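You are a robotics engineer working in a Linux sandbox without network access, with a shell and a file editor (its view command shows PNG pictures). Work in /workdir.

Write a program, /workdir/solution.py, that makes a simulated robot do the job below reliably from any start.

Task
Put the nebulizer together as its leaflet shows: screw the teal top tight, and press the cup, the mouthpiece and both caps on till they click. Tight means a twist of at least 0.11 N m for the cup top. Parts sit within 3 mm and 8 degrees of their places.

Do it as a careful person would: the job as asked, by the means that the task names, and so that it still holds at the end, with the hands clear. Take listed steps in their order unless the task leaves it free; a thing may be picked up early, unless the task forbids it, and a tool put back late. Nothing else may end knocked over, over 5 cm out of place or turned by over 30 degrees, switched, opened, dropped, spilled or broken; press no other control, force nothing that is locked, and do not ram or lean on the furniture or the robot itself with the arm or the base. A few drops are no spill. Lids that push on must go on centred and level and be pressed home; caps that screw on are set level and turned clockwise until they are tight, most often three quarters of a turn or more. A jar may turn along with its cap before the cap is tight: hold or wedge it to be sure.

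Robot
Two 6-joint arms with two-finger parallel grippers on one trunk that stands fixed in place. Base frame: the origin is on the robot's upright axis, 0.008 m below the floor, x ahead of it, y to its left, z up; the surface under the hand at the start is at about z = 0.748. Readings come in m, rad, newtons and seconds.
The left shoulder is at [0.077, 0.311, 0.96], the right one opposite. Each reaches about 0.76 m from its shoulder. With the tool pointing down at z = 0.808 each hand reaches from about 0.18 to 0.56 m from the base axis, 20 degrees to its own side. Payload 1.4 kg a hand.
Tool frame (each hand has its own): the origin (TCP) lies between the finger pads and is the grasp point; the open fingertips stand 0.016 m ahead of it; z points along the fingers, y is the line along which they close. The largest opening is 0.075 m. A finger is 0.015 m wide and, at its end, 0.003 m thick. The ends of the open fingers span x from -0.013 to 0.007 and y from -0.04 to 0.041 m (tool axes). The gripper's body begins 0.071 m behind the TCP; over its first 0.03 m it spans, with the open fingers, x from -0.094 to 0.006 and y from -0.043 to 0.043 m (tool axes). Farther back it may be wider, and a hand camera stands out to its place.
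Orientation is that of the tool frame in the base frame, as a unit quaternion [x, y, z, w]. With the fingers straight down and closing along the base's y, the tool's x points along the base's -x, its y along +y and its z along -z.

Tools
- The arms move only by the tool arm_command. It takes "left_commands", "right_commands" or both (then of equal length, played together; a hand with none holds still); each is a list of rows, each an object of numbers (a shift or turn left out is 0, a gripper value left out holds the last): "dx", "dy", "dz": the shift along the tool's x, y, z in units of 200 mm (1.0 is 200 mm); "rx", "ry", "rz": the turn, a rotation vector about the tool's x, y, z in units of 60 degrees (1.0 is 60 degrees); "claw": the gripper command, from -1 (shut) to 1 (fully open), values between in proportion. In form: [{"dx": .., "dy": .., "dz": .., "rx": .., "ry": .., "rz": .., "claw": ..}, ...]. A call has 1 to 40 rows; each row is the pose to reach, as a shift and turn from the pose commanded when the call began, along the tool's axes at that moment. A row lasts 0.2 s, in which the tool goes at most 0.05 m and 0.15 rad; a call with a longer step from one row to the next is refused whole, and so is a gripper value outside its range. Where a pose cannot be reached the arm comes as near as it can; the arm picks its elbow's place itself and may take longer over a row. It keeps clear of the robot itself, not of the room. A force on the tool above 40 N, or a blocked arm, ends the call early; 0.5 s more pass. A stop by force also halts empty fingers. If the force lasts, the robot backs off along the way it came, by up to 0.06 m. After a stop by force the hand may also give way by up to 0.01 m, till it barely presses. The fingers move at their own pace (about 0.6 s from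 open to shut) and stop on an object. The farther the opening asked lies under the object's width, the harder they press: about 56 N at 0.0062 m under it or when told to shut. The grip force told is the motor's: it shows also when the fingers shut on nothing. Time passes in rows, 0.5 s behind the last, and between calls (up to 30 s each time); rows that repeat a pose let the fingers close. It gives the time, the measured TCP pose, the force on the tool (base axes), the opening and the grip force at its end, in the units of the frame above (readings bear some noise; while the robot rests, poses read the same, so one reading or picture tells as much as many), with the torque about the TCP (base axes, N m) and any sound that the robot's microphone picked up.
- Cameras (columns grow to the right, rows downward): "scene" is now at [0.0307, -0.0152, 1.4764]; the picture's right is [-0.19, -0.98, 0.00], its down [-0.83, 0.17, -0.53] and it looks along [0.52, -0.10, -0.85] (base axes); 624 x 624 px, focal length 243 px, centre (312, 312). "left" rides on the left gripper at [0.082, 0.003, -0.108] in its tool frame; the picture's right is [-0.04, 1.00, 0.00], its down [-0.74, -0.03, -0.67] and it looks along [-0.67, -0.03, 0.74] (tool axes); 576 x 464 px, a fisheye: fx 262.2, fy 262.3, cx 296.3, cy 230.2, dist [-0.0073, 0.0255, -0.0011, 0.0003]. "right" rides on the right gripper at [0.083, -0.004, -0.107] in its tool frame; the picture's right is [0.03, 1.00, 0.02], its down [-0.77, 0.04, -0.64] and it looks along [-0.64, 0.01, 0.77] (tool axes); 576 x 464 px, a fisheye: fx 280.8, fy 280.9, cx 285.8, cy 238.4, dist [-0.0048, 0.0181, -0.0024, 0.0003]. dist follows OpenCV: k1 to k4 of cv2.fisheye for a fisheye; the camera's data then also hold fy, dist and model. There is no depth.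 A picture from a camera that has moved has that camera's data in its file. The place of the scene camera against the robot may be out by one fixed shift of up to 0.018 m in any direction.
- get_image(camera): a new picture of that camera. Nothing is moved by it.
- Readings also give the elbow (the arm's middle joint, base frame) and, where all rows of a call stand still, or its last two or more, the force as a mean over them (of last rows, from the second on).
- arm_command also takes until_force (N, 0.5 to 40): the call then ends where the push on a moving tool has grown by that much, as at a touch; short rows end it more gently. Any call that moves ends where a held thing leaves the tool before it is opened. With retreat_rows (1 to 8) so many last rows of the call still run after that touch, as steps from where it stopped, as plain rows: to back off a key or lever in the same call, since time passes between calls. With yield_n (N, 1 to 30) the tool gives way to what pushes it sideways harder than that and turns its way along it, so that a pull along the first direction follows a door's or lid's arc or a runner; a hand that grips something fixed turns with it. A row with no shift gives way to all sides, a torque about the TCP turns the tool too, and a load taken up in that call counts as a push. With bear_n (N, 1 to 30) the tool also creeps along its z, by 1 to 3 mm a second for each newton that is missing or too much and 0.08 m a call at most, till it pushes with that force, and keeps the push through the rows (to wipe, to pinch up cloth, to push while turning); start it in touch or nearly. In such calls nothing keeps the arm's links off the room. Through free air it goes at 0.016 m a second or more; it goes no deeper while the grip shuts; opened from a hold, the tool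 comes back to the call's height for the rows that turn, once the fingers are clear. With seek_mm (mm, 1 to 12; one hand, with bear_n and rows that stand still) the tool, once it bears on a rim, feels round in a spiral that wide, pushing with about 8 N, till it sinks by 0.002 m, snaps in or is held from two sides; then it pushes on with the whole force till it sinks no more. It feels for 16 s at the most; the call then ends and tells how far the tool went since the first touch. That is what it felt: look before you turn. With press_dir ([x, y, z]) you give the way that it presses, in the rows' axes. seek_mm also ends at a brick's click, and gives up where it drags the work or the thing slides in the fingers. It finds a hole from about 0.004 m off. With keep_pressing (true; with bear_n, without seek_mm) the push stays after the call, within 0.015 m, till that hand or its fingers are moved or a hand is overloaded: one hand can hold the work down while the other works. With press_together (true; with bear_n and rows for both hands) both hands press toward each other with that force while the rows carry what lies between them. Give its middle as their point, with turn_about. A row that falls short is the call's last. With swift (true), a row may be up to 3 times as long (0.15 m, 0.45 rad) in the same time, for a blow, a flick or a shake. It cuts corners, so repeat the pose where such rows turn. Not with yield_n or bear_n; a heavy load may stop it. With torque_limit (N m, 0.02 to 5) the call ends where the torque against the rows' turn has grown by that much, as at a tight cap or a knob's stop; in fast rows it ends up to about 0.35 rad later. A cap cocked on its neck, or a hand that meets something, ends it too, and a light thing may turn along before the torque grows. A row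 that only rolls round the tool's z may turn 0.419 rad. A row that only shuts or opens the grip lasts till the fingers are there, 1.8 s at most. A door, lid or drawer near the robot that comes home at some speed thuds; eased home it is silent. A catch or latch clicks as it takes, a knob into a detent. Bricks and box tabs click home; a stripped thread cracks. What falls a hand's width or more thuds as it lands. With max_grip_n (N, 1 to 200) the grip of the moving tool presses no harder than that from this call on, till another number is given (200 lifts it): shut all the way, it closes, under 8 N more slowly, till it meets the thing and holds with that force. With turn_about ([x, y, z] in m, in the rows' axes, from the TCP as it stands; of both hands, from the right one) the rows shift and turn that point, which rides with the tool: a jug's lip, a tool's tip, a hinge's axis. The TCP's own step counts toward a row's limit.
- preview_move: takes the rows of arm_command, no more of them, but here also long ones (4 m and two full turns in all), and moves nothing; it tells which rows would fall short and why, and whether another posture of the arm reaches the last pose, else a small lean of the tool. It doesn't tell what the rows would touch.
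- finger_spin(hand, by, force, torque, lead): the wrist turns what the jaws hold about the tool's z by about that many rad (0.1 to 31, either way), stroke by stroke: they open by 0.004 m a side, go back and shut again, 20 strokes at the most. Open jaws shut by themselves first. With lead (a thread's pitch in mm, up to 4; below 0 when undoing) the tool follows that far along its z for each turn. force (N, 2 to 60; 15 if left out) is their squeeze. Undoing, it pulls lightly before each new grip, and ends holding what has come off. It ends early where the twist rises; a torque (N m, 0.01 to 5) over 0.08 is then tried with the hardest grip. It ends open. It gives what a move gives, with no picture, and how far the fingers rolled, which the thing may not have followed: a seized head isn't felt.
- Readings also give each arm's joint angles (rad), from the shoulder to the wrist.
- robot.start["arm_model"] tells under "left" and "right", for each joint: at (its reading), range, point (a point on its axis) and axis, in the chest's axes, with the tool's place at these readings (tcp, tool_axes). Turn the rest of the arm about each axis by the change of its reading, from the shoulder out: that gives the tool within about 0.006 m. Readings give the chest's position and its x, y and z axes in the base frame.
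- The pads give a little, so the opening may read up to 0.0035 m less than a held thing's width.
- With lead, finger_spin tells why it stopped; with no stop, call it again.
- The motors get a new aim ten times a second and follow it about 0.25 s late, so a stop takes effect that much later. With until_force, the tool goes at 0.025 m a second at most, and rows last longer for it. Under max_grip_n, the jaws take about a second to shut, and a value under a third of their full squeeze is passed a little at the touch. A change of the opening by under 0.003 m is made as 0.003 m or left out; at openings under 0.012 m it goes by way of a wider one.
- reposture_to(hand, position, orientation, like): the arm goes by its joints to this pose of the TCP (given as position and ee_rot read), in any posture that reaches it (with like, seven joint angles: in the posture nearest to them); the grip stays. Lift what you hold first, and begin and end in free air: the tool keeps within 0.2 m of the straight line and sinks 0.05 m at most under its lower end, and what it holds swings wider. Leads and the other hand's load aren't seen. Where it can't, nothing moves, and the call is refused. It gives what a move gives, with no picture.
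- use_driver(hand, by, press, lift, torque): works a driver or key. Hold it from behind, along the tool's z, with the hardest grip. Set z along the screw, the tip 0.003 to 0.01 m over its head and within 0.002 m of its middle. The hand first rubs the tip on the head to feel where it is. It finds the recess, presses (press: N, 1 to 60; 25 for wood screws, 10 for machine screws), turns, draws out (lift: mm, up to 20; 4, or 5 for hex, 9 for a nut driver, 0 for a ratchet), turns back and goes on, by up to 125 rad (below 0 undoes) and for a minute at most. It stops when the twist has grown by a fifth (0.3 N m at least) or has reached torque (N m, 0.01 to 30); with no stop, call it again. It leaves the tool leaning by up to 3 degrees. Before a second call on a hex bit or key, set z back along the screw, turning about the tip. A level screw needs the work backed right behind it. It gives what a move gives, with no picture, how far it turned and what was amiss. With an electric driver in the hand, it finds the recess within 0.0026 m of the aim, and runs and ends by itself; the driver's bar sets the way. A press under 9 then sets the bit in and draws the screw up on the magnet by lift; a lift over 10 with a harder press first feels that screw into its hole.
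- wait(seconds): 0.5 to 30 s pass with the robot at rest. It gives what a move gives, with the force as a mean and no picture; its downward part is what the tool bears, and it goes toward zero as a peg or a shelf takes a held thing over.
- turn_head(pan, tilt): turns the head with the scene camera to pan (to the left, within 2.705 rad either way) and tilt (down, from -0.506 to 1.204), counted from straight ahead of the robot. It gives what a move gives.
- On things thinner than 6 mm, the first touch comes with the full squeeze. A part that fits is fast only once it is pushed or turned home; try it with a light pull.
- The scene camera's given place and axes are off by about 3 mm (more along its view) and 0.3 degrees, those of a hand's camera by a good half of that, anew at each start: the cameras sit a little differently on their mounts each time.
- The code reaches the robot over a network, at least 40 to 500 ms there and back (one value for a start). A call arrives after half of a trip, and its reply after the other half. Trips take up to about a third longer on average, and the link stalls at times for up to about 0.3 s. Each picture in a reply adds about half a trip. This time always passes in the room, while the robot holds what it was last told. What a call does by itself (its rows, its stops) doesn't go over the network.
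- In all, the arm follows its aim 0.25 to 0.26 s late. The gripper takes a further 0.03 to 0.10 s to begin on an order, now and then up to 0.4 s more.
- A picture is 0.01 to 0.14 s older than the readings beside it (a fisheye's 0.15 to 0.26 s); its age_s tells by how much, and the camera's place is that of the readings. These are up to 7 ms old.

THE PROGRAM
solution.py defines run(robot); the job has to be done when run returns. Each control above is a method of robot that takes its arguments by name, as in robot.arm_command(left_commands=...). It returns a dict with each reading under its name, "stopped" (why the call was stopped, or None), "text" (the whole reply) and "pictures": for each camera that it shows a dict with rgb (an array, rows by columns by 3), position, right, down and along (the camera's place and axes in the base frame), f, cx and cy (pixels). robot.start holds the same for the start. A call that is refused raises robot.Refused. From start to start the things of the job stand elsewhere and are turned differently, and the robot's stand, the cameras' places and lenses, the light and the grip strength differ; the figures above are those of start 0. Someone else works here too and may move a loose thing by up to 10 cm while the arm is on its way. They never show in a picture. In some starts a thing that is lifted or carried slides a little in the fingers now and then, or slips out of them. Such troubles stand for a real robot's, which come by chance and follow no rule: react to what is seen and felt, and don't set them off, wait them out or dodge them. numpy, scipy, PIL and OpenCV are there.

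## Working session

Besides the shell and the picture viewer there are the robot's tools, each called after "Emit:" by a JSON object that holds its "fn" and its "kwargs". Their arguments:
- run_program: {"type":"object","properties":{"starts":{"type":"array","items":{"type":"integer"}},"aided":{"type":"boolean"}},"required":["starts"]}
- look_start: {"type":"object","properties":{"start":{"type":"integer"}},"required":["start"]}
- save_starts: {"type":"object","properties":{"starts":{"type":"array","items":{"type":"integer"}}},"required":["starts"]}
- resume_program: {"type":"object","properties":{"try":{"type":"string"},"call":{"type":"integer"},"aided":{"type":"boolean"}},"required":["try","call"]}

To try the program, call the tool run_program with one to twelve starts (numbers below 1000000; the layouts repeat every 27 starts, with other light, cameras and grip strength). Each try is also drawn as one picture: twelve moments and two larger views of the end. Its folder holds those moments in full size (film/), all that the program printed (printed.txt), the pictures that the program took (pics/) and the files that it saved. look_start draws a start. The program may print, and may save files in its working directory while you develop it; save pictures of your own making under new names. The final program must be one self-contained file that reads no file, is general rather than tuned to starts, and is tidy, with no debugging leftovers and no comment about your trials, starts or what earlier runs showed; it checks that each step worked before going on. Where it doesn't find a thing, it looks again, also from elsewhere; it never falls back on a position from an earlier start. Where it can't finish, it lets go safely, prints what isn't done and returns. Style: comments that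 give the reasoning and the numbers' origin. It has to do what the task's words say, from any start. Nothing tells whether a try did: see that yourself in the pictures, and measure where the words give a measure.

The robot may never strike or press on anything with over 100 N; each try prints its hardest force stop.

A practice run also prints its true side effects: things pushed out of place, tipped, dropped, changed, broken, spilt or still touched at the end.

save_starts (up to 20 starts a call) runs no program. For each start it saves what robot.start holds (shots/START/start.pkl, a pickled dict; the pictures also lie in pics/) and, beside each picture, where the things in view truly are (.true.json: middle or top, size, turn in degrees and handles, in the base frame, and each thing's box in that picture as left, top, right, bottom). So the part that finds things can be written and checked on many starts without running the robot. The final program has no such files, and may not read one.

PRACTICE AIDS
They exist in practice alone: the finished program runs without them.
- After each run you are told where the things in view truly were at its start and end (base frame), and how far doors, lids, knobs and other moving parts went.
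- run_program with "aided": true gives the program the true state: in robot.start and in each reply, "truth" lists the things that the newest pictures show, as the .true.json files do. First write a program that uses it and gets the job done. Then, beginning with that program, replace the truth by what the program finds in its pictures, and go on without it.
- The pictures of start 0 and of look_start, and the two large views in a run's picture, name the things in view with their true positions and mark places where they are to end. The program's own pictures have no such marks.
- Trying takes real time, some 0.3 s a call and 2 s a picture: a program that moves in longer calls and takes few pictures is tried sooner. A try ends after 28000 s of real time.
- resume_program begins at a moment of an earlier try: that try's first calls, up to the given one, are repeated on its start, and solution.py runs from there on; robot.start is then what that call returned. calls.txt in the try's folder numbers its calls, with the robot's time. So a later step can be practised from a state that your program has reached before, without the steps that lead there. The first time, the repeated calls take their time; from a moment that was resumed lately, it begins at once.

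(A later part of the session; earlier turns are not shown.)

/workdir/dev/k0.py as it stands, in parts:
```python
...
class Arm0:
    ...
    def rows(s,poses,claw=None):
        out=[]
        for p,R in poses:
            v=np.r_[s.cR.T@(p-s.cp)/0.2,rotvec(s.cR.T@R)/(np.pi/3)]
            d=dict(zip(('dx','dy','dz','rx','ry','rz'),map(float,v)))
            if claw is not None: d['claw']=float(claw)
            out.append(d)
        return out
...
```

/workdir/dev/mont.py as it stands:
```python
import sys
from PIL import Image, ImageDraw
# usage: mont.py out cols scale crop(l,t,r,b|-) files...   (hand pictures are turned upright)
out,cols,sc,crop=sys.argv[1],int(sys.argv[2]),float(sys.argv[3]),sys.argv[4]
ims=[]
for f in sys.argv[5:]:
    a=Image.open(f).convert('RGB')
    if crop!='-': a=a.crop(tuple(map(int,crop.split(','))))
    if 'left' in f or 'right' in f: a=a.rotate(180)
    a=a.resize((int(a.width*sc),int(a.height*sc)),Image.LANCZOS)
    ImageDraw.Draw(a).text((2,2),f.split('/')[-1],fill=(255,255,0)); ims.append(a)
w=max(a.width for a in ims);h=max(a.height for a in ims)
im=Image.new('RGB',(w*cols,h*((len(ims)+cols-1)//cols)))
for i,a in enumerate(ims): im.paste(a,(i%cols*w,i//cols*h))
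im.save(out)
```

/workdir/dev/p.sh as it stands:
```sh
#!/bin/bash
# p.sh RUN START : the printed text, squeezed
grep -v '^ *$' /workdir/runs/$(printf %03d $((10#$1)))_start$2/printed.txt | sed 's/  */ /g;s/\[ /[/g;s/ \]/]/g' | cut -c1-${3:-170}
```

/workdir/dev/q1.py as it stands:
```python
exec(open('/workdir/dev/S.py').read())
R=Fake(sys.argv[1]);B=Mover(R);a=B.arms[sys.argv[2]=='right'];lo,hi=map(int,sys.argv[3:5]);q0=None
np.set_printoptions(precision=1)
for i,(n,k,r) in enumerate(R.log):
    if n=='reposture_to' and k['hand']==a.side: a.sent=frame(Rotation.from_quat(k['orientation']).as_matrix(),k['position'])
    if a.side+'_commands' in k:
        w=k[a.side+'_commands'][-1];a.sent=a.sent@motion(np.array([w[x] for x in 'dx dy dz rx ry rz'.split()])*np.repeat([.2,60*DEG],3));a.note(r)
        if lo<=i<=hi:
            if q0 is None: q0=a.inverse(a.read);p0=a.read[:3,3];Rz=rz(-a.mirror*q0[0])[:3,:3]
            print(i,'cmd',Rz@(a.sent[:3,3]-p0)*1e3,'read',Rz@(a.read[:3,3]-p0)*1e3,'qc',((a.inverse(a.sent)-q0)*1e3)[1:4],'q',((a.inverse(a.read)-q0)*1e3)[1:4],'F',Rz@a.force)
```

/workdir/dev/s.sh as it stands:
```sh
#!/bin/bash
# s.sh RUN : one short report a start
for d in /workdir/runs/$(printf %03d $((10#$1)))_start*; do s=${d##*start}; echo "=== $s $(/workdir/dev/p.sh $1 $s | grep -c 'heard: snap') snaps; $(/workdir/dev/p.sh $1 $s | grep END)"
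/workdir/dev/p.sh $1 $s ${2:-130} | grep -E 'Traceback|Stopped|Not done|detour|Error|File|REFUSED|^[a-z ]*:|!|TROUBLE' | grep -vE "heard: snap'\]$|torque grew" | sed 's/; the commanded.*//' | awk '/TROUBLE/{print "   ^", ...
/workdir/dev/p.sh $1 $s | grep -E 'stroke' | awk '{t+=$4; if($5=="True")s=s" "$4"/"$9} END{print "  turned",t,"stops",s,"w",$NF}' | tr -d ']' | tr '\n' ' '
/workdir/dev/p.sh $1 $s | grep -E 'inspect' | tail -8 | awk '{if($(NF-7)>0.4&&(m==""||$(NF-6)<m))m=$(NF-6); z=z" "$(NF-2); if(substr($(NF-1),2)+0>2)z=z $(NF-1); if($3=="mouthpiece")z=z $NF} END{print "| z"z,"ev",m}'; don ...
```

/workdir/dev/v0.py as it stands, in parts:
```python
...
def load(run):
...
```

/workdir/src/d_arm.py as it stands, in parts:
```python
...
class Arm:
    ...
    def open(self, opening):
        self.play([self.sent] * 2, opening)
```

Emit:
{"fn": "run_program", "kwargs": {"starts": [54,55,58,59,61,63,66,56,57,60,62,64], "aided": true}}

```text
start 54: the program ran to its end; ended at 800 s after 565 calls; force stops 0; side effects: none; picture: runs/018_start54/film.png
truly, at the start (base frame, m): nebulizer compressor middle [0.518, -0.033, 0.786], turned -111.0 degrees; air filter middle [0.499, 0.211, 0.764], turned 72.0 degrees; saline vial middle [0.566, 0.278, 0.775], turned 14.0 degrees; mist baffle middle [0.572, 0.175, 0.773], turned 88.0 degrees; filter cap middle [0.487, 0.273, 0.766], turned 80.0 degrees; medicine cup middle [0.42, -0.24, 0.771], turned -27.0 degrees; cup top middle [0.429, -0.293, 0.771], turned -159.0 degrees; mouthpiece middle [0.502, -0.264, 0.775], turned -178.0 degrees; valve cap middle [0.488, -0.187, 0.759], turned 169.0 degrees; nebulizer cup tray middle [0.465, -0.247, 0.757], turned -88.0 degrees; nebulizer filter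 tray middle [0.532, 0.221, 0.756], turned -96.0 degrees
truly, at the end (base frame, m): nebulizer compressor middle [0.518, -0.033, 0.786], turned -111.0 degrees; saline vial middle [0.512, 0.026, 0.829], turned -5.0 degrees; mist baffle middle [0.508, -0.077, 0.851], turned 84.0 degrees; filter cap middle [0.559, 0.008, 0.82], turned 45.0 degrees; medicine cup middle [0.509, -0.078, 0.835], turned -61.0 degrees; cup top middle [0.509, -0.078, 0.872], turned -119.0 degrees; mouthpiece middle [0.491, -0.07, 0.901], turned -112.0 degrees; valve cap middle [0.509, -0.077, 0.925], turned 117.0 degrees; nebulizer cup tray middle [0.46, -0.246, 0.757], turned -90.0 degrees; nebulizer filter tray middle [0.528, 0.222, 0.756], turned -95.0 degrees

start 55: the program ran to its end; ended at 1083 s after 698 calls; force stops 0; side effects: none; picture: runs/018_start55/film.png
truly, at the start (base frame, m): nebulizer compressor middle [0.548, -0.08, 0.784], turned -112.0 degrees; air filter middle [0.527, 0.138, 0.761], turned -22.0 degrees; saline vial middle [0.592, 0.157, 0.773], turned -138.0 degrees; mist baffle middle [0.587, 0.093, 0.771], turned 171.0 degrees; filter cap middle [0.524, 0.206, 0.764], turned 100.0 degrees; medicine cup middle [0.434, -0.25, 0.768], turned 108.0 degrees; cup top middle [0.423, -0.409, 0.765], turned 31.0 degrees; mouthpiece middle [0.492, -0.294, 0.773], turned 152.0 degrees; valve cap middle [0.516, -0.213, 0.757], turned 74.0 degrees; nebulizer cup tray middle [0.47, -0.26, 0.755], turned -118.0 degrees
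truly, at the end (base frame, m): nebulizer compressor middle [0.548, -0.08, 0.784], turned -112.0 degrees; saline vial middle [0.544, -0.021, 0.827], turned -146.0 degrees; mist baffle middle [0.538, -0.126, 0.85], turned 151.0 degrees; filter cap middle [0.591, -0.04, 0.819], turned 76.0 degrees; medicine cup middle [0.538, -0.125, 0.834], turned 171.0 degrees; cup top middle [0.538, -0.125, 0.871], turned 41.0 degrees; mouthpiece middle [0.52, -0.118, 0.901], turned -110.0 degrees; valve cap middle [0.538, -0.125, 0.924], turned 100.0 degrees; nebulizer cup tray middle [0.503, -0.275, 0.755], turned -98.0 degrees

start 58: the program ran to its end; ended at 1030 s after 699 calls; force stops 0; side effects: none; picture: runs/018_start58/film.png
truly, at the start (base frame, m): nebulizer compressor middle [0.557, 0.043, 0.785], turned -88.0 degrees; air filter middle [0.456, 0.204, 0.763], turned 94.0 degrees; saline vial middle [0.52, 0.24, 0.774], turned 52.0 degrees; mist baffle middle [0.534, 0.177, 0.772], turned -77.0 degrees; filter cap middle [0.494, 0.282, 0.766], turned 145.0 degrees; medicine cup middle [0.531, -0.24, 0.77], turned 103.0 degrees; cup top middle [0.543, -0.343, 0.767], turned 108.0 degrees; mouthpiece middle [0.572, -0.198, 0.774], turned -158.0 degrees; valve cap middle [0.538, -0.144, 0.758], turned 95.0 degrees; nebulizer filter tray middle [0.505, 0.241, 0.755], turned -85.0 degrees; nebulizer cup tray middle [0.531, -0.194, 0.757], turned -68.0 degrees
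truly, at the end (base frame, m): nebulizer compressor middle [0.557, 0.043, 0.785], turned -88.0 degrees; saline vial middle [0.528, 0.096, 0.829], turned 41.0 degrees; mist baffle middle [0.566, -0.003, 0.853], turned -107.0 degrees; filter cap middle [0.58, 0.098, 0.821], turned 116.0 degrees; medicine cup middle [0.567, -0.003, 0.836], turned -93.0 degrees; cup top middle [0.567, -0.003, 0.874], turned 166.0 degrees; mouthpiece middle [0.546, -0.003, 0.904], turned -89.0 degrees; valve cap middle [0.567, -0.002, 0.928], turned 112.0 degrees; nebulizer filter tray middle [0.505, 0.241, 0.755], turned -85.0 degrees; nebulizer cup tray middle [0.529, -0.194, 0.757], turned -69.0 degrees

start 59: the program ran to its end; ended at 1036 s after 668 calls; force stops 0; side effects: none; picture: runs/018_start59/film.png
truly, at the start (base frame, m): nebulizer compressor middle [0.551, -0.011, 0.771], turned -89.0 degrees; air filter middle [0.44, 0.179, 0.748], turned -72.0 degrees; saline vial middle [0.445, 0.247, 0.76], turned 65.0 degrees; mist baffle middle [0.483, 0.19, 0.758], turned 110.0 degrees; filter cap middle [0.416, 0.277, 0.751], turned 5.0 degrees; medicine cup middle [0.52, -0.179, 0.764], turned -137.0 degrees; cup top middle [0.565, -0.333, 0.752], turned -76.0 degrees; mouthpiece middle [0.586, -0.208, 0.749], turned -177.0 degrees; valve cap middle [0.592, -0.139, 0.744], turned 167.0 degrees; nebulizer filter tray middle [0.461, 0.228, 0.741], turned -72.0 degrees
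truly, at the end (base frame, m): nebulizer compressor middle [0.551, -0.011, 0.771], turned -89.0 degrees; saline vial middle [0.523, 0.042, 0.815], turned 34.0 degrees; mist baffle middle [0.56, -0.057, 0.838], turned 81.0 degrees; filter cap middle [0.575, 0.043, 0.806], turned -18.0 degrees; medicine cup middle [0.56, -0.057, 0.822], turned -119.0 degrees; cup top middle [0.56, -0.057, 0.859], turned 74.0 degrees; mouthpiece middle [0.54, -0.058, 0.89], turned -88.0 degrees; valve cap middle [0.56, -0.058, 0.913], turned 166.0 degrees; nebulizer filter tray middle [0.46, 0.228, 0.741], turned -72.0 degrees; nebulizer cup tray middle [0.55, -0.209, 0.742], turned -70.0 degrees

start 61: the program ran to its end; ended at 756 s after 555 calls; force stops 0; side effects: none; picture: runs/018_start61/film.png
truly, at the start (base frame, m): nebulizer compressor middle [0.503, -0.004, 0.789], turned -82.0 degrees; air filter middle [0.428, 0.236, 0.766], turned -142.0 degrees; saline vial middle [0.514, 0.27, 0.778], turned 85.0 degrees; mist baffle middle [0.491, 0.202, 0.776], turned -53.0 degrees; filter cap middle [0.477, 0.282, 0.769], turned 114.0 degrees; medicine cup middle [0.456, -0.196, 0.781], turned 88.0 degrees; cup top middle [0.48, -0.256, 0.774], turned 83.0 degrees; mouthpiece middle [0.55, -0.239, 0.767], turned -92.0 degrees; valve cap middle [0.563, -0.158, 0.761], turned 131.0 degrees; nebulizer filter tray middle [0.473, 0.234, 0.759], turned -97.0 degrees; nebulizer cup tray middle [0.517, -0.229, 0.76], turned -84.0 degrees
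truly, at the end (base frame, m): nebulizer compressor middle [0.503, -0.004, 0.789], turned -82.0 degrees; saline vial middle [0.469, 0.046, 0.834], turned 49.0 degrees; mist baffle middle [0.517, -0.049, 0.857], turned -72.0 degrees; filter cap middle [0.521, 0.054, 0.825], turned 93.0 degrees; medicine cup middle [0.517, -0.05, 0.841], turned 103.0 degrees; cup top middle [0.517, -0.05, 0.879], turned 166.0 degrees; mouthpiece middle [0.498, -0.054, 0.91], turned -79.0 degrees; valve cap middle [0.518, -0.05, 0.934], turned 122.0 degrees; nebulizer filter tray middle [0.472, 0.234, 0.759], turned -97.0 degrees; nebulizer cup tray middle [0.525, -0.225, 0.76], turned -69.0 degrees

start 63: the program ran to its end; ended at 997 s after 570 calls; force stops 0; side effects: none; picture: runs/018_start63/film.png
truly, at the start (base frame, m): nebulizer compressor middle [0.537, 0.055, 0.774], turned -76.0 degrees; air filter middle [0.415, 0.243, 0.751], turned 68.0 degrees; saline vial middle [0.496, 0.254, 0.763], turned 157.0 degrees; mist baffle middle [0.484, 0.197, 0.761], turned 166.0 degrees; filter cap middle [0.415, 0.292, 0.754], turned 81.0 degrees; medicine cup middle [0.49, -0.21, 0.758], turned -80.0 degrees; cup top middle [0.54, -0.332, 0.755], turned 69.0 degrees; mouthpiece middle [0.567, -0.196, 0.762], turned -174.0 degrees; valve cap middle [0.543, -0.127, 0.746], turned -87.0 degrees; nebulizer filter tray middle [0.475, 0.252, 0.743], turned -83.0 degrees; nebulizer cup tray middle [0.527, -0.18, 0.744], turned -84.0 degrees
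truly, at the end (base frame, m): nebulizer compressor middle [0.537, 0.055, 0.774], turned -76.0 degrees; saline vial middle [0.497, 0.102, 0.819], turned 144.0 degrees; mist baffle middle [0.556, 0.011, 0.843], turned 135.0 degrees; filter cap middle [0.549, 0.115, 0.81], turned 64.0 degrees; medicine cup middle [0.556, 0.01, 0.826], turned -158.0 degrees; cup top middle [0.556, 0.01, 0.865], turned 155.0 degrees; mouthpiece middle [0.536, 0.006, 0.896], turned -76.0 degrees; valve cap middle [0.557, 0.011, 0.921], turned -75.0 degrees; nebulizer filter tray middle [0.465, 0.254, 0.743], turned -81.0 degrees; nebulizer cup tray middle [0.523, -0.181, 0.744], turned -85.0 degrees

start 66: the program ran to its end; ended at 926 s after 599 calls; force stops 0; side effects: none; picture: runs/018_start66/film.png
truly, at the start (base frame, m): nebulizer compressor middle [0.534, -0.083, 0.776], turned -99.0 degrees; air filter middle [0.496, 0.101, 0.751], turned -97.0 degrees; saline vial middle [0.589, 0.159, 0.764], turned -150.0 degrees; mist baffle middle [0.568, 0.124, 0.762], turned 110.0 degrees; filter cap middle [0.521, 0.177, 0.754], turned 20.0 degrees; medicine cup middle [0.477, -0.319, 0.758], turned 6.0 degrees; cup top middle [0.424, -0.339, 0.759], turned 165.0 degrees; mouthpiece middle [0.531, -0.357, 0.752], turned -78.0 degrees; valve cap middle [0.545, -0.282, 0.745], turned -133.0 degrees; nebulizer cup tray middle [0.486, -0.31, 0.744], turned -116.0 degrees
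truly, at the end (base frame, m): nebulizer compressor middle [0.534, -0.083, 0.776], turned -99.0 degrees; saline vial middle [0.513, -0.018, 0.825], turned -163.0 degrees; mist baffle middle [0.534, -0.136, 0.851], turned 94.0 degrees; filter cap middle [0.571, -0.027, 0.816], turned -6.0 degrees; medicine cup middle [0.534, -0.135, 0.833], turned 82.0 degrees; cup top middle [0.534, -0.135, 0.875], turned -138.0 degrees; mouthpiece middle [0.512, -0.131, 0.908], turned -100.0 degrees; valve cap middle [0.534, -0.135, 0.935], turned -115.0 degrees; nebulizer cup tray middle [0.481, -0.311, 0.744], turned -118.0 degrees; nebulizer filter tray middle [0.54, 0.142, 0.742], turned -97.0 degrees

start 56: the program ran to its end; ended at 1208 s after 559 calls; force stops 0; side effects: none; picture: runs/018_start56/film.png
truly, at the start (base frame, m): nebulizer compressor middle [0.535, 0.073, 0.778], turned -86.0 degrees; air filter middle [0.432, 0.266, 0.754], turned -81.0 degrees; saline vial middle [0.468, 0.358, 0.766], turned 97.0 degrees; mist baffle middle [0.477, 0.291, 0.764], turned -109.0 degrees; filter cap middle [0.432, 0.339, 0.757], turned 144.0 degrees; medicine cup middle [0.526, -0.089, 0.77], turned 178.0 degrees; cup top middle [0.522, -0.158, 0.762], turned -110.0 degrees; mouthpiece middle [0.597, -0.152, 0.766], turned 179.0 degrees; valve cap middle [0.611, -0.09, 0.749], turned -168.0 degrees; nebulizer filter tray middle [0.462, 0.313, 0.746], turned -81.0 degrees
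truly, at the end (base frame, m): nebulizer compressor middle [0.463, 0.28, 0.778], turned -44.0 degrees; saline vial middle [0.403, 0.299, 0.823], turned 115.0 degrees; mist baffle middle [0.503, 0.252, 0.847], turned -89.0 degrees; filter cap middle [0.441, 0.338, 0.814], turned 147.0 degrees; medicine cup middle [0.503, 0.252, 0.83], turned -140.0 degrees; cup top middle [0.503, 0.252, 0.87], turned 103.0 degrees; mouthpiece middle [0.592, -0.147, 0.766], turned 179.0 degrees; valve cap middle [0.606, -0.085, 0.749], turned -167.0 degrees; nebulizer filter tray middle [0.354, 0.431, 0.746], turned -47.0 degrees

start 57: the program ran to its end; ended at 854 s after 627 calls; force stops 0; side effects: none; picture: runs/018_start57/film.png
truly, at the start (base frame, m): nebulizer compressor middle [0.596, -0.12, 0.776], turned -113.0 degrees; air filter middle [0.548, 0.088, 0.752], turned -92.0 degrees; saline vial middle [0.625, 0.172, 0.764], turned -174.0 degrees; mist baffle middle [0.637, 0.134, 0.762], turned 45.0 degrees; filter cap middle [0.55, 0.163, 0.755], turned 62.0 degrees; medicine cup middle [0.488, -0.294, 0.768], turned -145.0 degrees; cup top middle [0.478, -0.379, 0.76], turned -42.0 degrees; mouthpiece middle [0.56, -0.361, 0.764], turned 178.0 degrees; valve cap middle [0.559, -0.273, 0.747], turned 112.0 degrees; nebulizer cup tray middle [0.521, -0.339, 0.745], turned -92.0 degrees
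truly, at the end (base frame, m): nebulizer compressor middle [0.596, -0.12, 0.776], turned -113.0 degrees; saline vial middle [0.591, -0.055, 0.824], turned 158.0 degrees; mist baffle middle [0.584, -0.169, 0.848], turned -36.0 degrees; filter cap middle [0.643, -0.077, 0.814], turned 42.0 degrees; medicine cup middle [0.584, -0.169, 0.831], turned -138.0 degrees; cup top middle [0.584, -0.169, 0.871], turned -74.0 degrees; mouthpiece middle [0.564, -0.161, 0.903], turned -113.0 degrees; valve cap middle [0.584, -0.169, 0.929], turned 109.0 degrees; nebulizer cup tray middle [0.532, -0.339, 0.745], turned -84.0 degrees

start 60: the program ran to its end; ended at 1076 s after 562 calls; force stops 0; side effects: none; picture: runs/018_start60/film.png
truly, at the start (base frame, m): nebulizer compressor middle [0.528, 0.075, 0.776], turned -87.0 degrees; air filter middle [0.388, 0.26, 0.754], turned -30.0 degrees; saline vial middle [0.462, 0.388, 0.765], turned -152.0 degrees; mist baffle middle [0.473, 0.27, 0.763], turned -76.0 degrees; filter cap middle [0.386, 0.367, 0.757], turned -14.0 degrees; medicine cup middle [0.506, -0.092, 0.769], turned -95.0 degrees; cup top middle [0.565, -0.271, 0.758], turned -179.0 degrees; mouthpiece middle [0.57, -0.157, 0.765], turned 175.0 degrees; valve cap middle [0.567, -0.092, 0.749], turned -163.0 degrees; nebulizer filter tray middle [0.431, 0.316, 0.746], turned -81.0 degrees; nebulizer cup tray middle [0.536, -0.135, 0.748], turned -95.0 degrees
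truly, at the end (base frame, m): nebulizer compressor middle [0.528, 0.074, 0.776], turned -88.0 degrees; saline vial middle [0.499, 0.126, 0.82], turned 164.0 degrees; mist baffle middle [0.537, 0.029, 0.843], turned -122.0 degrees; filter cap middle [0.551, 0.129, 0.811], turned -43.0 degrees; medicine cup middle [0.538, 0.029, 0.827], turned -90.0 degrees; cup top middle [0.538, 0.029, 0.864], turned -110.0 degrees; mouthpiece middle [0.518, 0.027, 0.894], turned -86.0 degrees; valve cap middle [0.538, 0.029, 0.918], turned -150.0 degrees; nebulizer filter tray middle [0.431, 0.316, 0.746], turned -81.0 degrees; nebulizer cup tray middle [0.524, -0.139, 0.748], turned -94.0 degrees

start 62: the program ran to its end; ended at 774 s after 521 calls; force stops 0; side effects: none; picture: runs/018_start62/film.png
truly, at the start (base frame, m): nebulizer compressor middle [0.56, -0.17, 0.785], turned -94.0 degrees; air filter middle [0.507, 0.022, 0.761], turned -99.0 degrees; saline vial middle [0.616, 0.105, 0.773], turned -36.0 degrees; mist baffle middle [0.573, 0.053, 0.771], turned 67.0 degrees; filter cap middle [0.507, 0.107, 0.764], turned 11.0 degrees; medicine cup middle [0.45, -0.334, 0.777], turned 38.0 degrees; cup top middle [0.419, -0.398, 0.769], turned -134.0 degrees; mouthpiece middle [0.503, -0.414, 0.773], turned 164.0 degrees; valve cap middle [0.501, -0.325, 0.756], turned 156.0 degrees; nebulizer cup tray middle [0.471, -0.385, 0.755], turned -106.0 degrees
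truly, at the end (base frame, m): nebulizer compressor middle [0.56, -0.171, 0.785], turned -94.0 degrees; saline vial middle [0.536, -0.112, 0.831], turned -70.0 degrees; mist baffle middle [0.565, -0.22, 0.855], turned 48.0 degrees; filter cap middle [0.59, -0.116, 0.822], turned -36.0 degrees; medicine cup middle [0.565, -0.219, 0.838], turned 50.0 degrees; cup top middle [0.565, -0.219, 0.877], turned -179.0 degrees; mouthpiece middle [0.544, -0.219, 0.909], turned -92.0 degrees; valve cap middle [0.565, -0.219, 0.934], turned 118.0 degrees; nebulizer cup tray middle [0.461, -0.385, 0.755], turned -108.0 degrees

start 64: the program ran to its end; ended at 890 s after 498 calls; force stops 0; side effects: none; picture: runs/018_start64/film.png
truly, at the start (base frame, m): nebulizer compressor middle [0.53, -0.043, 0.777], turned -97.0 degrees; air filter middle [0.462, 0.19, 0.754], turned -155.0 degrees; saline vial middle [0.529, 0.277, 0.762], turned -4.0 degrees; mist baffle middle [0.508, 0.153, 0.764], turned 120.0 degrees; filter cap middle [0.506, 0.231, 0.757], turned 72.0 degrees; medicine cup middle [0.476, -0.229, 0.769], turned -23.0 degrees; cup top middle [0.446, -0.321, 0.762], turned -166.0 degrees; mouthpiece middle [0.533, -0.302, 0.765], turned 169.0 degrees; valve cap middle [0.556, -0.228, 0.749], turned -92.0 degrees; nebulizer cup tray middle [0.501, -0.276, 0.747], turned -101.0 degrees; nebulizer filter tray middle [0.497, 0.184, 0.746], turned -91.0 degrees
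truly, at the end (base frame, m): nebulizer compressor middle [0.53, -0.043, 0.777], turned -97.0 degrees; saline vial middle [0.51, 0.014, 0.821], turned -44.0 degrees; mist baffle middle [0.531, -0.09, 0.844], turned 95.0 degrees; filter cap middle [0.562, 0.008, 0.812], turned 39.0 degrees; medicine cup middle [0.532, -0.09, 0.828], turned -21.0 degrees; cup top middle [0.532, -0.09, 0.866], turned -154.0 degrees; mouthpiece middle [0.512, -0.088, 0.896], turned -97.0 degrees; valve cap middle [0.532, -0.09, 0.92], turned -103.0 degrees; nebulizer cup tray middle [0.488, -0.275, 0.747], turned -103.0 degrees; nebulizer filter tray middle [0.497, 0.184, 0.746], turned -91.0 degrees
```

```bash
cd /workdir; dev/s.sh 18
```

```text
=== 54 4 snaps; END calls 566 pics 163 cpu 107
mist baffle: the mist baffle has not gone into its place < [310] bring
 !432 stopped in row 1 (right hand): the held thing left the tool
cup top: the right hand was stopped: stopped in row 1 (right hand): the held thing left the tool < [432] grip
  turned -702.77 stops  -72.88/-0.07 -3.08/-0.21 w 44.2 | z 60.1 60.3 60.9 64.2 86.2 110.4 137.2y-1 179.6 ev 0.26
=== 55 4 snaps; END calls 699 pics 196 cpu 192
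air filter: the air filter has not gone into its place < [100] bring
air filter: the air filter has not gone into its place < [136] bring
filter cap: the filter cap is no longer where it was < [177] pick
[287] detour 5.68
medicine cup: the medicine cup has not gone into its place < [382] bring
  turned -776.95 stops  -87.28/-0.1 -2.39/-0.16 w 18.9 | z 61.7 61.8 61.3 65.6 87.4 111.5 139.1y2 180.3 ev 0.32
=== 56 2 snaps; END calls 560 pics 176 cpu 694
mist baffle: the compressor is no longer where it was < [246] take_hold
[253] detour inf
mist baffle: the mist baffle cannot be taken as it seems to lie < [253] advance
cup top: the right camera cannot get a view < [319] post_watcher
cup top: the right camera cannot get a view < [323] post_watcher
cup top: the right camera cannot get a view < [326] post_watcher
[477] detour inf
mouthpiece: the mouthpiece cannot be taken as it seems to lie < [477] advance
[488] detour inf
mouthpiece: the mouthpiece cannot be taken as it seems to lie < [488] advance
[498] detour inf
mouthpiece: the mouthpiece cannot be taken as it seems to lie < [498] advance
[508] detour inf
mouthpiece: the mouthpiece cannot be taken as it seems to lie < [508] advance
[518] detour inf
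mouthpiece: the mouthpiece cannot be taken as it seems to lie < [518] advance
[528] detour inf
mouthpiece: the mouthpiece cannot be taken as it seems to lie < [528] advance
[538] detour inf
mouthpiece: the mouthpiece cannot be taken as it seems to lie < [538] advance
[548] detour inf
mouthpiece: the mouthpiece cannot be taken as it seems to lie < [548] advance
[558] detour inf
mouthpiece: the mouthpiece cannot be taken as it seems to lie < [558] advance
Stopped: the mouthpiece could not be fitted
Not done: mouthpiece, valve cap
  turned -862.1 stops  -38.68/-0.08 -2.24/-0.11 w 19.8 | z ev 
=== 57 4 snaps; END calls 628 pics 160 cpu 115
valve cap: the compressor is no longer where it was < [557] take_hold
  turned -777.5 stops  -41.1/-0.13 -3.0/-0.19 w 48.8 | z 61.2 61.1 61.8 65.5 86.9 111.1 138.0y0 180.0 ev 0.34
=== 58 4 snaps; END calls 700 pics 189 cpu 132
 !431 None ["right hand out of reach, approached as far as the arm can: row 1 (row 1: the arm can't take that pose from this postu
cup top: the right hand was stopped: out of reach < [431] settle
mouthpiece: the mouthpiece has not gone into its place < [526] bring
mouthpiece: the mouthpiece has not gone into its place < [561] bring
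mouthpiece: the mouthpiece has not gone into its place < [596] bring
mouthpiece: the mouthpiece cannot be put down < [600] bring
  turned -701.73 stops  -6.68/-0.11 -2.15/-0.03 w 45.6 | z 61.4 61.5 60.8 65.0 87.6 111.3 138.4y-1 180.2 ev 0.29
=== 59 4 snaps; END calls 669 pics 188 cpu 142
air filter: the air filter has not gone into its place < [82] bring
mist baffle: the mist baffle is no longer where it was < [294] pick
mouthpiece: the right hand is held up by something < [486] take_hold
valve cap: the valve cap is no longer where it was < [599] pick
  turned -614.9 stops  -63.65/-0.15 -1.97/-0.13 w 19.4 | z 60.7 60.8 61.2 65.4 87.0 110.8 139.0y1 179.9 ev 0.33
=== 60 4 snaps; END calls 563 pics 156 cpu 125
valve cap: the valve cap is no longer where it was < [495] pick
  turned -680.13 stops  -50.16/-0.11 -3.08/-0.11 w 19.2 | z 59.7 59.8 60.1 64.4 86.0 109.8 137.0y2 178.9 ev 0.27
=== 61 4 snaps; END calls 556 pics 163 cpu 112
  turned -657.2 stops  -4.68/-0.13 -1.59/-0.1 w 19.3 | z 60.2 60.2 60.3 64.5 85.7 110.1 137.6y3 179.0 ev 0.35
=== 62 4 snaps; END calls 522 pics 158 cpu 116
mist baffle: the left camera cannot get a view < [249] post_watcher
mist baffle: the left hand has no free way < [252] travel
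cup top: the compressor is no longer where it was < [291] take_hold
valve cap: the valve cap is no longer where it was < [451] pick
  turned -781.39 stops  -33.1/-0.09 -2.35/-0.19 w 20.3 | z 60.5 60.5 60.3 64.2 85.8 109.4 136.8y2 178.3 ev 0.23
=== 63 4 snaps; END calls 571 pics 161 cpu 134
saline vial: the saline vial is no longer where it was < [134] pick
 !428 stopped in row 1 (right hand): the held thing left the tool
cup top: the right hand was stopped: stopped in row 1 (right hand): the held thing left the tool < [428] grip
  turned -662.39 stops  -22.15/-0.09 -1.27/-0.13 w 47.2 | z 60.8 60.8 60.9 65.0 87.1 111.4 138.7y0 180.9 ev 0.34
=== 64 4 snaps; END calls 499 pics 154 cpu 113
valve cap: the valve cap is no longer where it was < [433] pick
  turned -733.33 stops  -19.48/-0.09 -2.83/-0.13 w 19.2 | z 60.9 61.0 61.2 65.4 86.8 111.4 138.2y0 179.8 ev 0.29
=== 66 4 snaps; END calls 600 pics 165 cpu 127
mist baffle: the left camera cannot get a view < [307] post_watcher
  turned -686.85 stops  -30.49/-0.1 -3.59/-0.1 w 21.4 | z 61.0 61.7 61.0 65.4 87.1 111.3 137.8y-1 179.8 ev 0.27
```

```bash
cd /workdir; dev/p.sh 18 56 200 | sed -n '/== medicine/,/^\[253\] detour/p'; cd dev; python q1.py 018_start56 right 228 246 | cut -c1-150
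```

```text
[189] == medicine cup ('left', 35, 31, 3.5)
[192] ms [0.41 0.75] [0.8 2.5 2.] [0. -0.2 0.2 0.4 0.1 0.4] E 112.1 -28.7 5.0 t0 y89 T 111.9 -28.5 4.8 t0 y-96
[202] ms [0.36 0.65] [-0.2 -1.4 -0.6] [-1.2 0.8 0.4 0.1 0. -0.1] E 111.2 -29.9 5.4 t0 y89 T 111.9 -28.5 4.8 t0 y-96
[203] grip 38.8 40.24 57.9
[205] ms [0.24 0.69] [-0.6 0.8 1.8] [0.8 -0.1 0.3 0.4 1.1 0.] E 108.8 -31.9 32.7 t3 y89 T 108.6 -33.2 31.6 t2 y-97
[208] ms [0.21 0.67] [-0.1 -0.1 -0.3] [-0. -0.1 -0. -0.1 -0.1 0.] E 108.9 -32.0 32.9 t3 y89 T 108.6 -33.2 31.6 t2 y-97
[211] ms [0.3 0.14 0.72] [1.2 -0.6 1.1] [0.1 -0.2 -1.2] [1. 0. -0.4 0.3 0.7 0.] E -0.2 -2.1 95.8 t2 y90 T 0.1 -2.7 95.3 t0 y-95
[214] ms [0.34 0.14 0.72] [-0.3 -0.6 -0.1] [-0. 0.4 -0.2] [-0.5 -0.1 0.7 -0.1 -2.5 0.] E 0.7 -1.0 94.2 t2 y90 T 0.3 -0.7 93.3 t2 y-95
[219] ms [0.36 0.08 0.72] [-0.7 0.3 -0.4] [0.1 0.4 0.2] [-0.3 -0. 0. -0. 0.3 0.] E -0.3 -0.2 89.2 t1 y90 T 0.3 0.3 88.3 t0 y-95
[232] lowered 13 rubs 0 stalled 6.29 [-0.06 0. -1.46] T 0.3 0.3 66.4 t1 y-95
[235] ms [0.32 0.08 0.74] [0.2 -0. -0.7] [0.5 0.3 -0.3] [-0. -0.1 -0. -0.2 0.1 0.] E -0.3 -0.1 67.4 t1 y90 T 0.3 0.3 66.4 t1 y-95
[236] p 5 [-2.2 -0.05 5.58] [1.4 -0.2 9.]
[237] p 10 [-3. 0.05 3.58] [-0.7 0.9 12.1]
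 !238 None ['heard: snap']
[238] p 15 [-5.2 1.15 -0.02] [-5.3 1.2 15.9]
[243] ms [0.47 0.24 0.74] [0.4 0. 1.8] [-0.3 -0.3 0.] [-0.2 -0.1 0.5 -0.5 0.2 0.] E -0.2 -0.1 65.5 t1 y90 T -0.7 0.3 64.5 t0 y-95
[243] == mist baffle ('left', 28, 46, 5.0)
mist baffle: the compressor is no longer where it was
[246] TROUBLE take_hold
[253] == mist baffle None
[253] detour inf
244 cmd [ 0.7 -1.7  0.3] read [0. 0. 0.] qc [ 4.2 -4.8  2.3] q [0. 0. 0.] F [-2.   0.3 -2.4]
```

View /workdir/runs/018_start56/film.png

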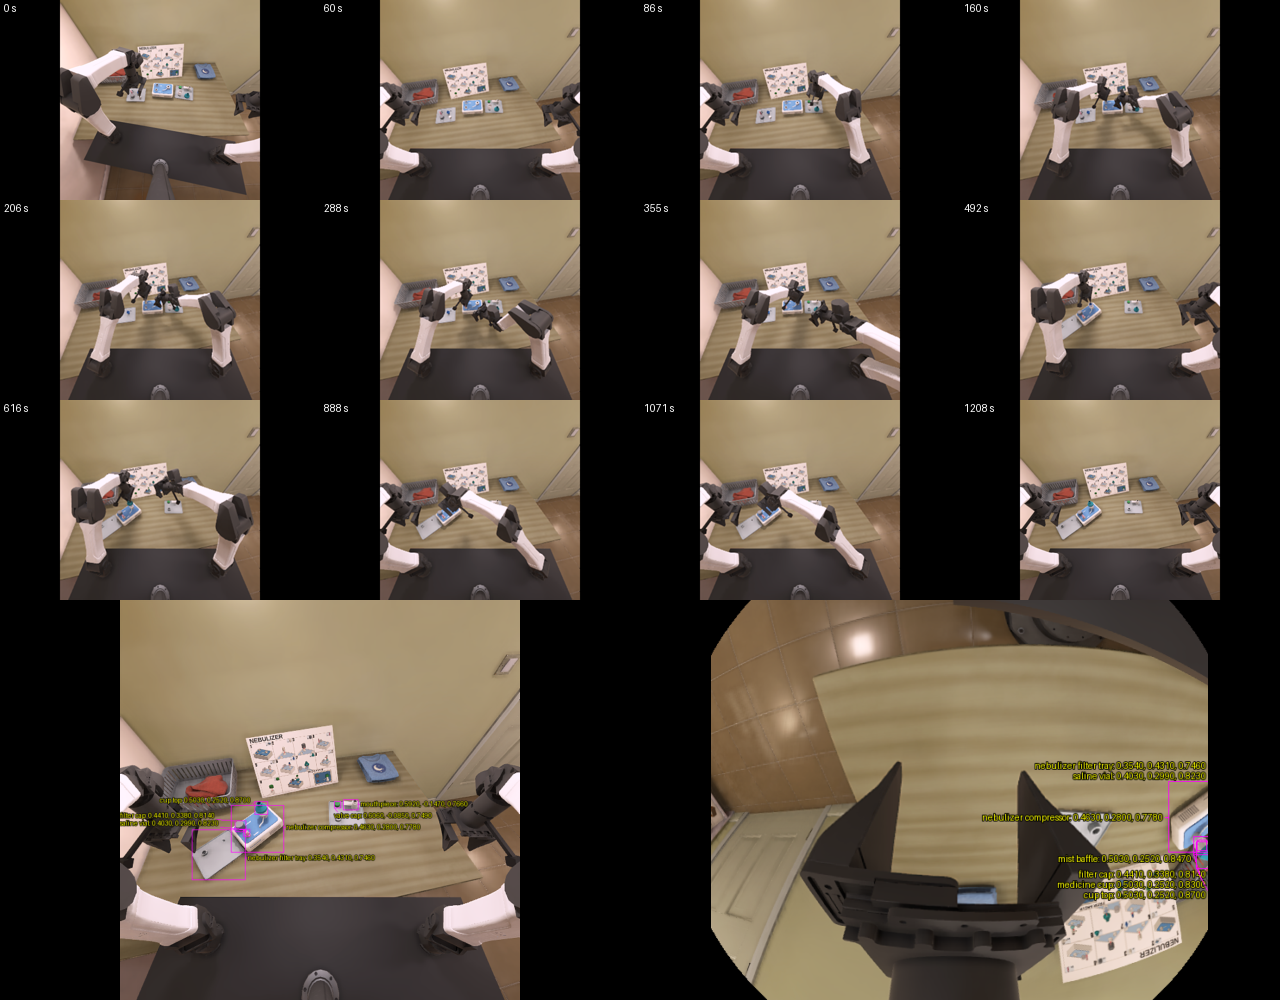

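```bash
cd /workdir/dev; cat > q3.py <<'E'
# q3.py run lo hi : calls with readings and truth of the compressor
import sys,pickle,numpy as np
from scipy.spatial.transform import Rotation as R
np.set_printoptions(precision=3,suppress=True,linewidth=200)
log=pickle.load(open(f'/workdir/runs/{sys.argv[1]}/log.pkl','rb'))
for i in range(int(sys.argv[2]),int(sys.argv[3])+1):
    n,k,r=log[i]
    if n=='get_image': print(i,k,[(t['name'],t['centre'],t['yaw'],t['tilt']) for t in r.get('truth',[]) if any(w in t['name'] for w in (sys.argv[4:] or ['compressor']))]);continue
    s='left' if 'left_commands' in k or k.get('hand')=='left' else 'right';rows=k.get(s+'_commands',[])
    print(i,round(r['t'],1),s,len(rows),np.array(r[s+'_position']),'w',r[s+'_gripper_width'],r[s+'_gripper_force'],'F',r[s+'_contact_force'],'claw',rows and rows[-1].get('claw') and round((rows[-1].get('claw')+1)*37.5,1),{a:b for a,b in k.items() if 'commands' not in a and n=='arm_command'} or '',(r['stopped'] or '')[:70])
E
python q3.py 018_start56 238 250; cd ../runs/018_start56; ls pics | sed -n '70,82p'
```

```text
238 355.4 left 5 [0.538 0.026 0.837] w 0.0388 57.9 F [-5.3, 1.2, 15.9] claw None  
239 357.2 left 6 [0.54  0.025 0.843] w 0.0388 58.4 F [-8.0, 3.6, 0.8] claw None  
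240 358.5 left 2 [0.54  0.025 0.843] w 0.0508 0.0 F [-3.6, 1.2, 0.3] claw 50.8  
241 360.2 left 5 [0.54  0.026 0.876] w 0.0508 0.0 F [-1.5, -0.8, -0.9] claw None  
242 {'camera': 'left'} [('nebulizer compressor', [0.535, 0.073, 0.778], -86.0, 0)]
243 {'camera': 'right'} [('nebulizer compressor', [0.535, 0.073, 0.778], -86.0, 0)]
244 367.4 right 20 [ 0.274 -0.417  0.969] w 0.075 0.0 F [-1.7, 1.1, -2.4] claw None  
245 371.7 left 17 [0.499 0.26  0.87 ] w 0.0378 58.4 F [-8.5, -3.9, 19.4] claw 28.1  
246 {'camera': 'left'} [('nebulizer compressor', [0.464, 0.281, 0.779], -44.0, 2)]
247 374.9 left 11 [0.418 0.121 0.948] w 0.0748 0.1 F [0.2, 0.5, -1.7] claw 75.0  
248 {'camera': 'left'} [('nebulizer compressor', [0.463, 0.28, 0.778], -44.0, 0)]
249 380.3 left 20 [0.271 0.425 0.964] w 0.0748 0.1 F [-0.1, -0.8, -1.2] claw None  
250 381.5 right 0 [ 0.274 -0.417  0.969] w 0.075 0.0 F [-0.6, 1.3, -1.0] claw []  
100_right.png
103_left.json
103_left.png
104_right.json
104_right.png
108_left.json
108_left.png
115_left.json
115_left.png
119_left.json
119_left.png
121_right.json
121_right.png
```

```bash
cd /workdir/dev; cat > q4.py <<'E'
# q4.py RUN [starts]: when did trays, the compressor and resting parts move
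import sys,pickle,glob,numpy as np
for d in sorted(glob.glob('/workdir/runs/%03d_start*'%int(sys.argv[1]))):
    if sys.argv[2:] and d.split('start')[1] not in sys.argv[2:]: continue
    log=pickle.load(open(d+'/log.pkl','rb'));last={};out=[]
    for i,(n,k,r) in enumerate(log):
        for t in r.get('truth',[]) if n in('get_image','start') else []:
            if 'tray' in t['name'] or 'compr' in t['name'] or 'leaf' in t['name']:
                if t['name'] in last:
                    j,p=last[t['name']];m=np.linalg.norm(np.subtract(t['centre'],p['centre']))*1e3
                    if m>6 or abs(t['yaw']-p['yaw'])>4: out.append('%s %d-%d %.0fmm %.0f°'%(t['name'].split()[1][:4],j,i,m,t['yaw']-p['yaw']))
                last[t['name']]=(i,t)
    print(d.split('start')[1],'; '.join(out))
E
python q4.py 18; ./p.sh 18 55 170 | sed -n '/== air/,/^\[17[0-9]\] TROUBLE/p;/== medicine/,/^\[382\] TROUBLE/p' | grep -v ' find ' | head -70
```

```text
54 
55 cup 653-659 41mm 22°
56 cup 202-205 7mm 1°; comp 243-246 220mm 42°; filt 243-246 160mm 34°
57 cup 569-580 18mm 7°
58 
59 cup 479-489 8mm -1°; cup 617-620 23mm 5°; cup 620-622 25mm 2°
60 cup 445-452 7mm -1°
61 cup 509-513 20mm 12°; cup 517-519 19mm 3°
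62 
63 
64 
66 
[39] == air filter ('left', 49, 29, 6.4)
[42] ms [0.28 0.59] [-0.4 1.1 0.7] [1.2 -0.5 0.7 0.3 0.1 -0.2] E -148.3 -129.9 3.0 t0 y111 T -147.8 -132.6 3.8 t0 y90
[48] ms [0.17 0.54] [-0.2 0. 0.6] [-0.1 0.4 0.6 -0.3 -0.3 -0.1] E -148.7 -130.2 3.6 t0 y111 T -147.8 -132.6 3.8 t0 y90
[57] grip 12.7 19.05 12.1
[59] ms [0.36 0.6] [0.8 -0.3 0.6] [-3.4 -0. 1.8 -0. 7.7 0.] E -147.3 -136.4 56.2 t7 y111 T -146.8 -132.2 56.3 t0 y90
[62] ms [0.41 0.6] [-0. 0.1 -0.3] [-1.4 0. -0.4 0.2 3.3 0.] E -147.1 -138.9 56.1 t11 y111 T -146.8 -132.2 56.3 t1 y90
[65] ms [0.47 0.08 0.73] [-0.6 1.2 0.4] [0.3 -1.3 -0.9] [-1.2 -0. -0.5 0.1 2. 0.] E -3.2 -0.4 105.8 t1 y91 T -0.9 8.3 105.6 t12 y70
[70] ms [0.42 0.08 0.73] [0.3 0.1 -0.2] [0. -0.1 -0.] [-0.6 0. -0.2 0.2 1.6 0.] E -0.1 -0.0 88.3 t3 y90 T 3.0 9.9 88.8 t12 y69
[74] ms [0.44 0.03 0.73] [0.1 -2.5 0.2] [0. 0. 0.] [-0.2 0. 0.4 -0. -2.3 0.] E 3.1 0.1 82.1 t2 y89 T 6.3 10.1 82.5 t15 y68
[97] lowered 23 rubs 3 stalled 8.61 [0.77 -0.91 -12.04] T 2.4 8.5 75.2 t15 y68
[100] ms [0.28 0.1 0.72] [-0.1 -0.3 0.1] [-0. 0.1 -0.] [-1.7 0. -0.6 0.1 2. 0.] E -1.3 -3.9 73.8 t1 y90 T 2.8 7.5 75.2 t15 y68
air filter: the air filter has not gone into its place
[100] TROUBLE bring
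[107] ms [0.41 0.66] [-0.4 0.4 0.7] [0.9 -0. 0.6 -0.2 -1.6 0.] E -3.4 -15.7 103.8 t2 y90 T -0.1 -5.0 103.5 t11 y68
[110] ms [0.33 0.08 0.68] [-0.4 0.5 -0.2] [0. 0.4 0.] [1.2 -0. 0. 0.1 -0. 0.] E -0.6 -0.1 108.7 t1 y90 T 2.4 8.5 109.8 t14 y68
[115] ms [0.41 0.15 0.68] [0.3 0.5 -0.2] [0. 0. -0.] [0.9 -0.1 -0. -0. -0.2 0.] E -0.0 2.1 89.4 t1 y90 T 2.6 10.8 89.9 t14 y68
[121] ms [0.42 0.04 0.7] [0.2 -0.5 0.2] [-0.1 -0.1 0.1] [-0.9 0. 0. 0.1 -0.1 0.] E -0.5 -1.1 80.1 t0 y90 T 2.4 8.5 80.4 t13 y68
[133] lowered 12 rubs 3 stalled 8.11 [-0.8 0.61 -12.76] T 3.9 10.3 75.2 t13 y68
[136] ms [0.2 0.06 0.68] [-0.3 -0.9 0.3] [-0. -0. -0.] [0.6 -0.1 -1.3 -0.1 -0.6 0.] E 1.1 1.6 73.5 t2 y90 T 3.0 9.9 75.2 t13 y68
air filter: the air filter has not gone into its place
[136] TROUBLE bring
[143] ms [0.45 0.68] [0.9 0.7 0.1] [-1.4 0. 1.9 -0.1 -4.8 0.] E -1.3 -11.2 106.0 t3 y90 T 1.4 -3.2 104.6 t9 y68
[146] ms [0.42 0.18 0.72] [-0.8 1.5 0.2] [-0.7 0.3 0.3] [1.7 -0.1 -0.4 -0.2 -3.2 0.] E -2.6 2.3 106.2 t3 y105 T -2.9 7.5 105.6 t7 y83
[151] ms [0.31 0.39 0.72] [-0. 0.1 -0.4] [0. -0.1 -0.] [4.1 -0. -1. -0.1 -4.9 0.] E -0.7 5.5 87.2 t5 y105 T -0.7 5.0 86.7 t3 y83
[156] ms [0.27 0.36 0.72] [0.2 -0.4 -0.3] [-0. -0. 0.] [0.4 -0.2 -0.3 -0.4 -1. 0.] E 1.1 -0.4 79.5 t1 y105 T 0.7 -1.3 79.4 t2 y83
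[167] lowered 11 rubs 0 stalled 0.0 [-0.04 -0.33 -0.71] T -0.7 -0.7 61.5 t2 y83
[170] ms [0.2 0.06 0.72] [0.2 0. -0.] [-0. -0. 0.1] [-0.1 -0.1 0.1 -0.3 -1.2 0.] E -0.1 -0.1 61.7 t2 y106 T -0.7 -0.7 61.5 t2 y83
[174] ms [0.35 0.37 0.72] [0.8 0.6 0.6] [-0. 0.1 -0.1] [-0.1 -0.1 -0. 0. 0.3 0.] E -0.1 -0.1 61.7 t0 y105 T -0.7 -0.7 61.5 t0 y83
[174] == filter cap ('left', 42, 22, 4.4)
[177] ms [0.08 0.62] [-0.8 -0.7 -0.] [1.3 0.6 0.2 -0.1 0. 0.] E -215.7 -161.6 2.5 t1 y112 T -180.1 -106.0 3.9 t0 y-146
filter cap: the filter cap is no longer where it was
[177] TROUBLE pick
[287] == medicine cup None
[287] detour 5.68
[290] ms [0.41 0.77] [1.2 0.8 0.3] [-0.2 -0. 0.1 -0.1 0.1 0.2] E 162.3 -52.1 -3.7 t90 y156 T 162.2 -52.4 -3.9 t90 y-140
[298] ms [0.49 0.71] [-0.4 -0.5 0.] [0.1 0. 0.1 0.2 0.3 -0.1] E 162.2 -52.0 -3.6 t90 y165 T 162.2 -52.4 -3.9 t90 y-140
[299] grip 36.9 38.11 54.2
[301] ms [0.36 0.77] [0.7 0.1 1.] [-1.7 -0. 0.2 0.1 0.5 0.] E 165.9 -58.4 38.0 t92 y-124 T 165.5 -57.9 38.1 t91 y155
[303] ms [0.5 0.78] [0.7 0.4 0.6] [-0. 0. -0.1 0.2 0.2 0.] E 58.8 -206.9 19.9 t91 y4 T 59.4 -207.1 18.2 t90 y-41
[324] lowered 21 rubs 0 stalled 8.59 [-0.37 -0.14 -5.35] T 56.5 -208.3 -8.1 t90 y-37
[333] == medicine cup ('right', 56, 34, 4.4)
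[335] ms [0.57 0.78] [1. -0.1 1.5] [0. -0.7 0.3 -0.2 -0.2 -0.4] E 59.3 -210.6 -6.8 t89 y-174 T 58.5 -210.3 -8.0 t90 y-37
[344] ms [0.58 0.78] [-0.7 0.3 1.] [0.3 -0. 0. -0.2 -0.2 -0.1] E 59.2 -210.2 -6.8 t90 y168 T 58.5 -210.3 -8.0 t90 y-37
[345] grip 36.3 38.03 53.7
[347] ms [0.56 0.77] [0.3 -0.3 -0.3] [0.6 -0. 0.7 0.6 1.2 0.] E 62.1 -211.8 37.0 t91 y50 T 62.6 -212.0 35.1 t91 y-41
[350] ms [0.56 0.78] [0.1 -0. -0.2] [0.1 -0. -0. 0.1 0.3 0.] E 62.1 -211.8 37.0 t91 y48 T 62.6 -212.0 36.2 t91 y-41
[354] ms [0.24 0.38 0.76] [-0.2 1.2 -0.5] [-0.1 1. -0.6] [0.1 -0.2 -4. -0.5 0.8 0.] E -1.7 -2.1 108.5 t1 y120 T -1.8 -2.1 108.7 t1 y-74
[358] ms [0.37 0.42 0.77] [0.2 0.3 0.1] [-0. 0.1 0.1] [0.2 0. 0.1 -0.1 0.3 0.] E -1.7 0.1 93.9 t1 y120 T -1.6 0.3 94.0 t1 y-74
[365] ms [0.23 0.42 0.76] [0.2 -0. 0.1] [0. 0.1 0.] [0.3 -0.1 -0.3 0.1 0.9 0.] E -1.1 0.9 84.8 t2 y120 T -0.7 0.7 85.6 t1 y-75
[379] lowered 14 rubs 3 stalled 10.22 [-0.32 -0.09 -11.13] T -0.7 0.7 78.2 t2 y-75
[382] ms [0.31 0.34 0.76] [0.1 0.1 -0.3] [0.1 0.1 0.4] [0. 0.2 0.8 0.1 -2.5 0.] E -0.4 -0.5 76.8 t2 y120 T -0.3 -0.3 76.1 t1 y-75
medicine cup: the medicine cup has not gone into its place
[382] TROUBLE bring
```

```bash
cd /workdir/runs; python ../dev/mont.py /tmp/a.png 5 0.8 - 018_start55/d00[2356].jpg 018_start55/d021.jpg  018_start59/d00[2356].jpg 018_start59/d010.jpg 018_start54/d00[2356].jpg 018_start54/d010.jpg;  ../dev/p.sh 18 59 170 | sed -n '/== air/,/TROUBLE/p'
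```

```text
[39] == air filter ('left', 35, 27, 5.7)
[42] ms [0.45 0.63] [0.9 0.6 -0.7] [0.3 0. 0. -0.4 -0.5 -0.1] E -143.8 -135.9 4.5 t2 y89 T -143.1 -138.2 3.6 t0 y17
[47] ms [0.36 0.53] [0.4 0.1 -0.] [-0.2 0.1 -0. -0.5 -0.5 -0.1] E -144.0 -136.1 4.4 t2 y89 T -143.1 -138.2 3.6 t0 y17
[48] grip 12.9 19.27 12.3
[50] ms [0.41 0.68] [-0.4 0.1 0.5] [-0.3 -0. 1. -0.3 3.7 0.] E -146.3 -143.8 47.9 t3 y89 T -144.3 -144.4 46.2 t1 y17
[53] ms [0.41 0.69] [-0.1 -0. -0.1] [-0.4 -0. 0.2 -0.2 0.8 0.] E -146.4 -144.4 48.2 t4 y89 T -144.3 -144.4 46.2 t1 y17
[56] ms [0.36 0.36 0.78] [1.3 -0. 0.6] [0.2 -1. -1.3] [0.9 -0.1 -1.4 -0.2 -3.7 0.] E -1.3 2.9 103.3 t4 y105 T -1.5 2.6 103.3 t3 y32
[60] ms [0.36 0.37 0.77] [0.4 -0.7 -1.] [0. -0.1 0.] [1.2 -0.1 0.2 -0.2 3.6 0.] E 0.6 -1.4 88.5 t3 y105 T 0.5 -1.6 87.7 t0 y33
[66] ms [0.37 0.41 0.77] [0.6 0.4 0.4] [0. -0. -0.1] [0.4 0. -0.1 0.2 -0.1 0.] E -0.4 0.7 78.1 t1 y106 T -0.5 -0.5 77.3 t2 y33
[79] lowered 13 rubs 3 stalled 10.59 [-0.5 0.72 -12.29] T 0.5 -0.5 73.2 t3 y33
[82] ms [0.32 0.39 0.79] [0.1 -1.2 -0.8] [-0.1 0. 0.] [0. 0.1 0.2 0.1 0.5 0.] E -0.6 -1.9 75.1 t1 y105 T -0.6 -2.6 74.2 t2 y33
air filter: the air filter has not gone into its place
[82] TROUBLE bring
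```

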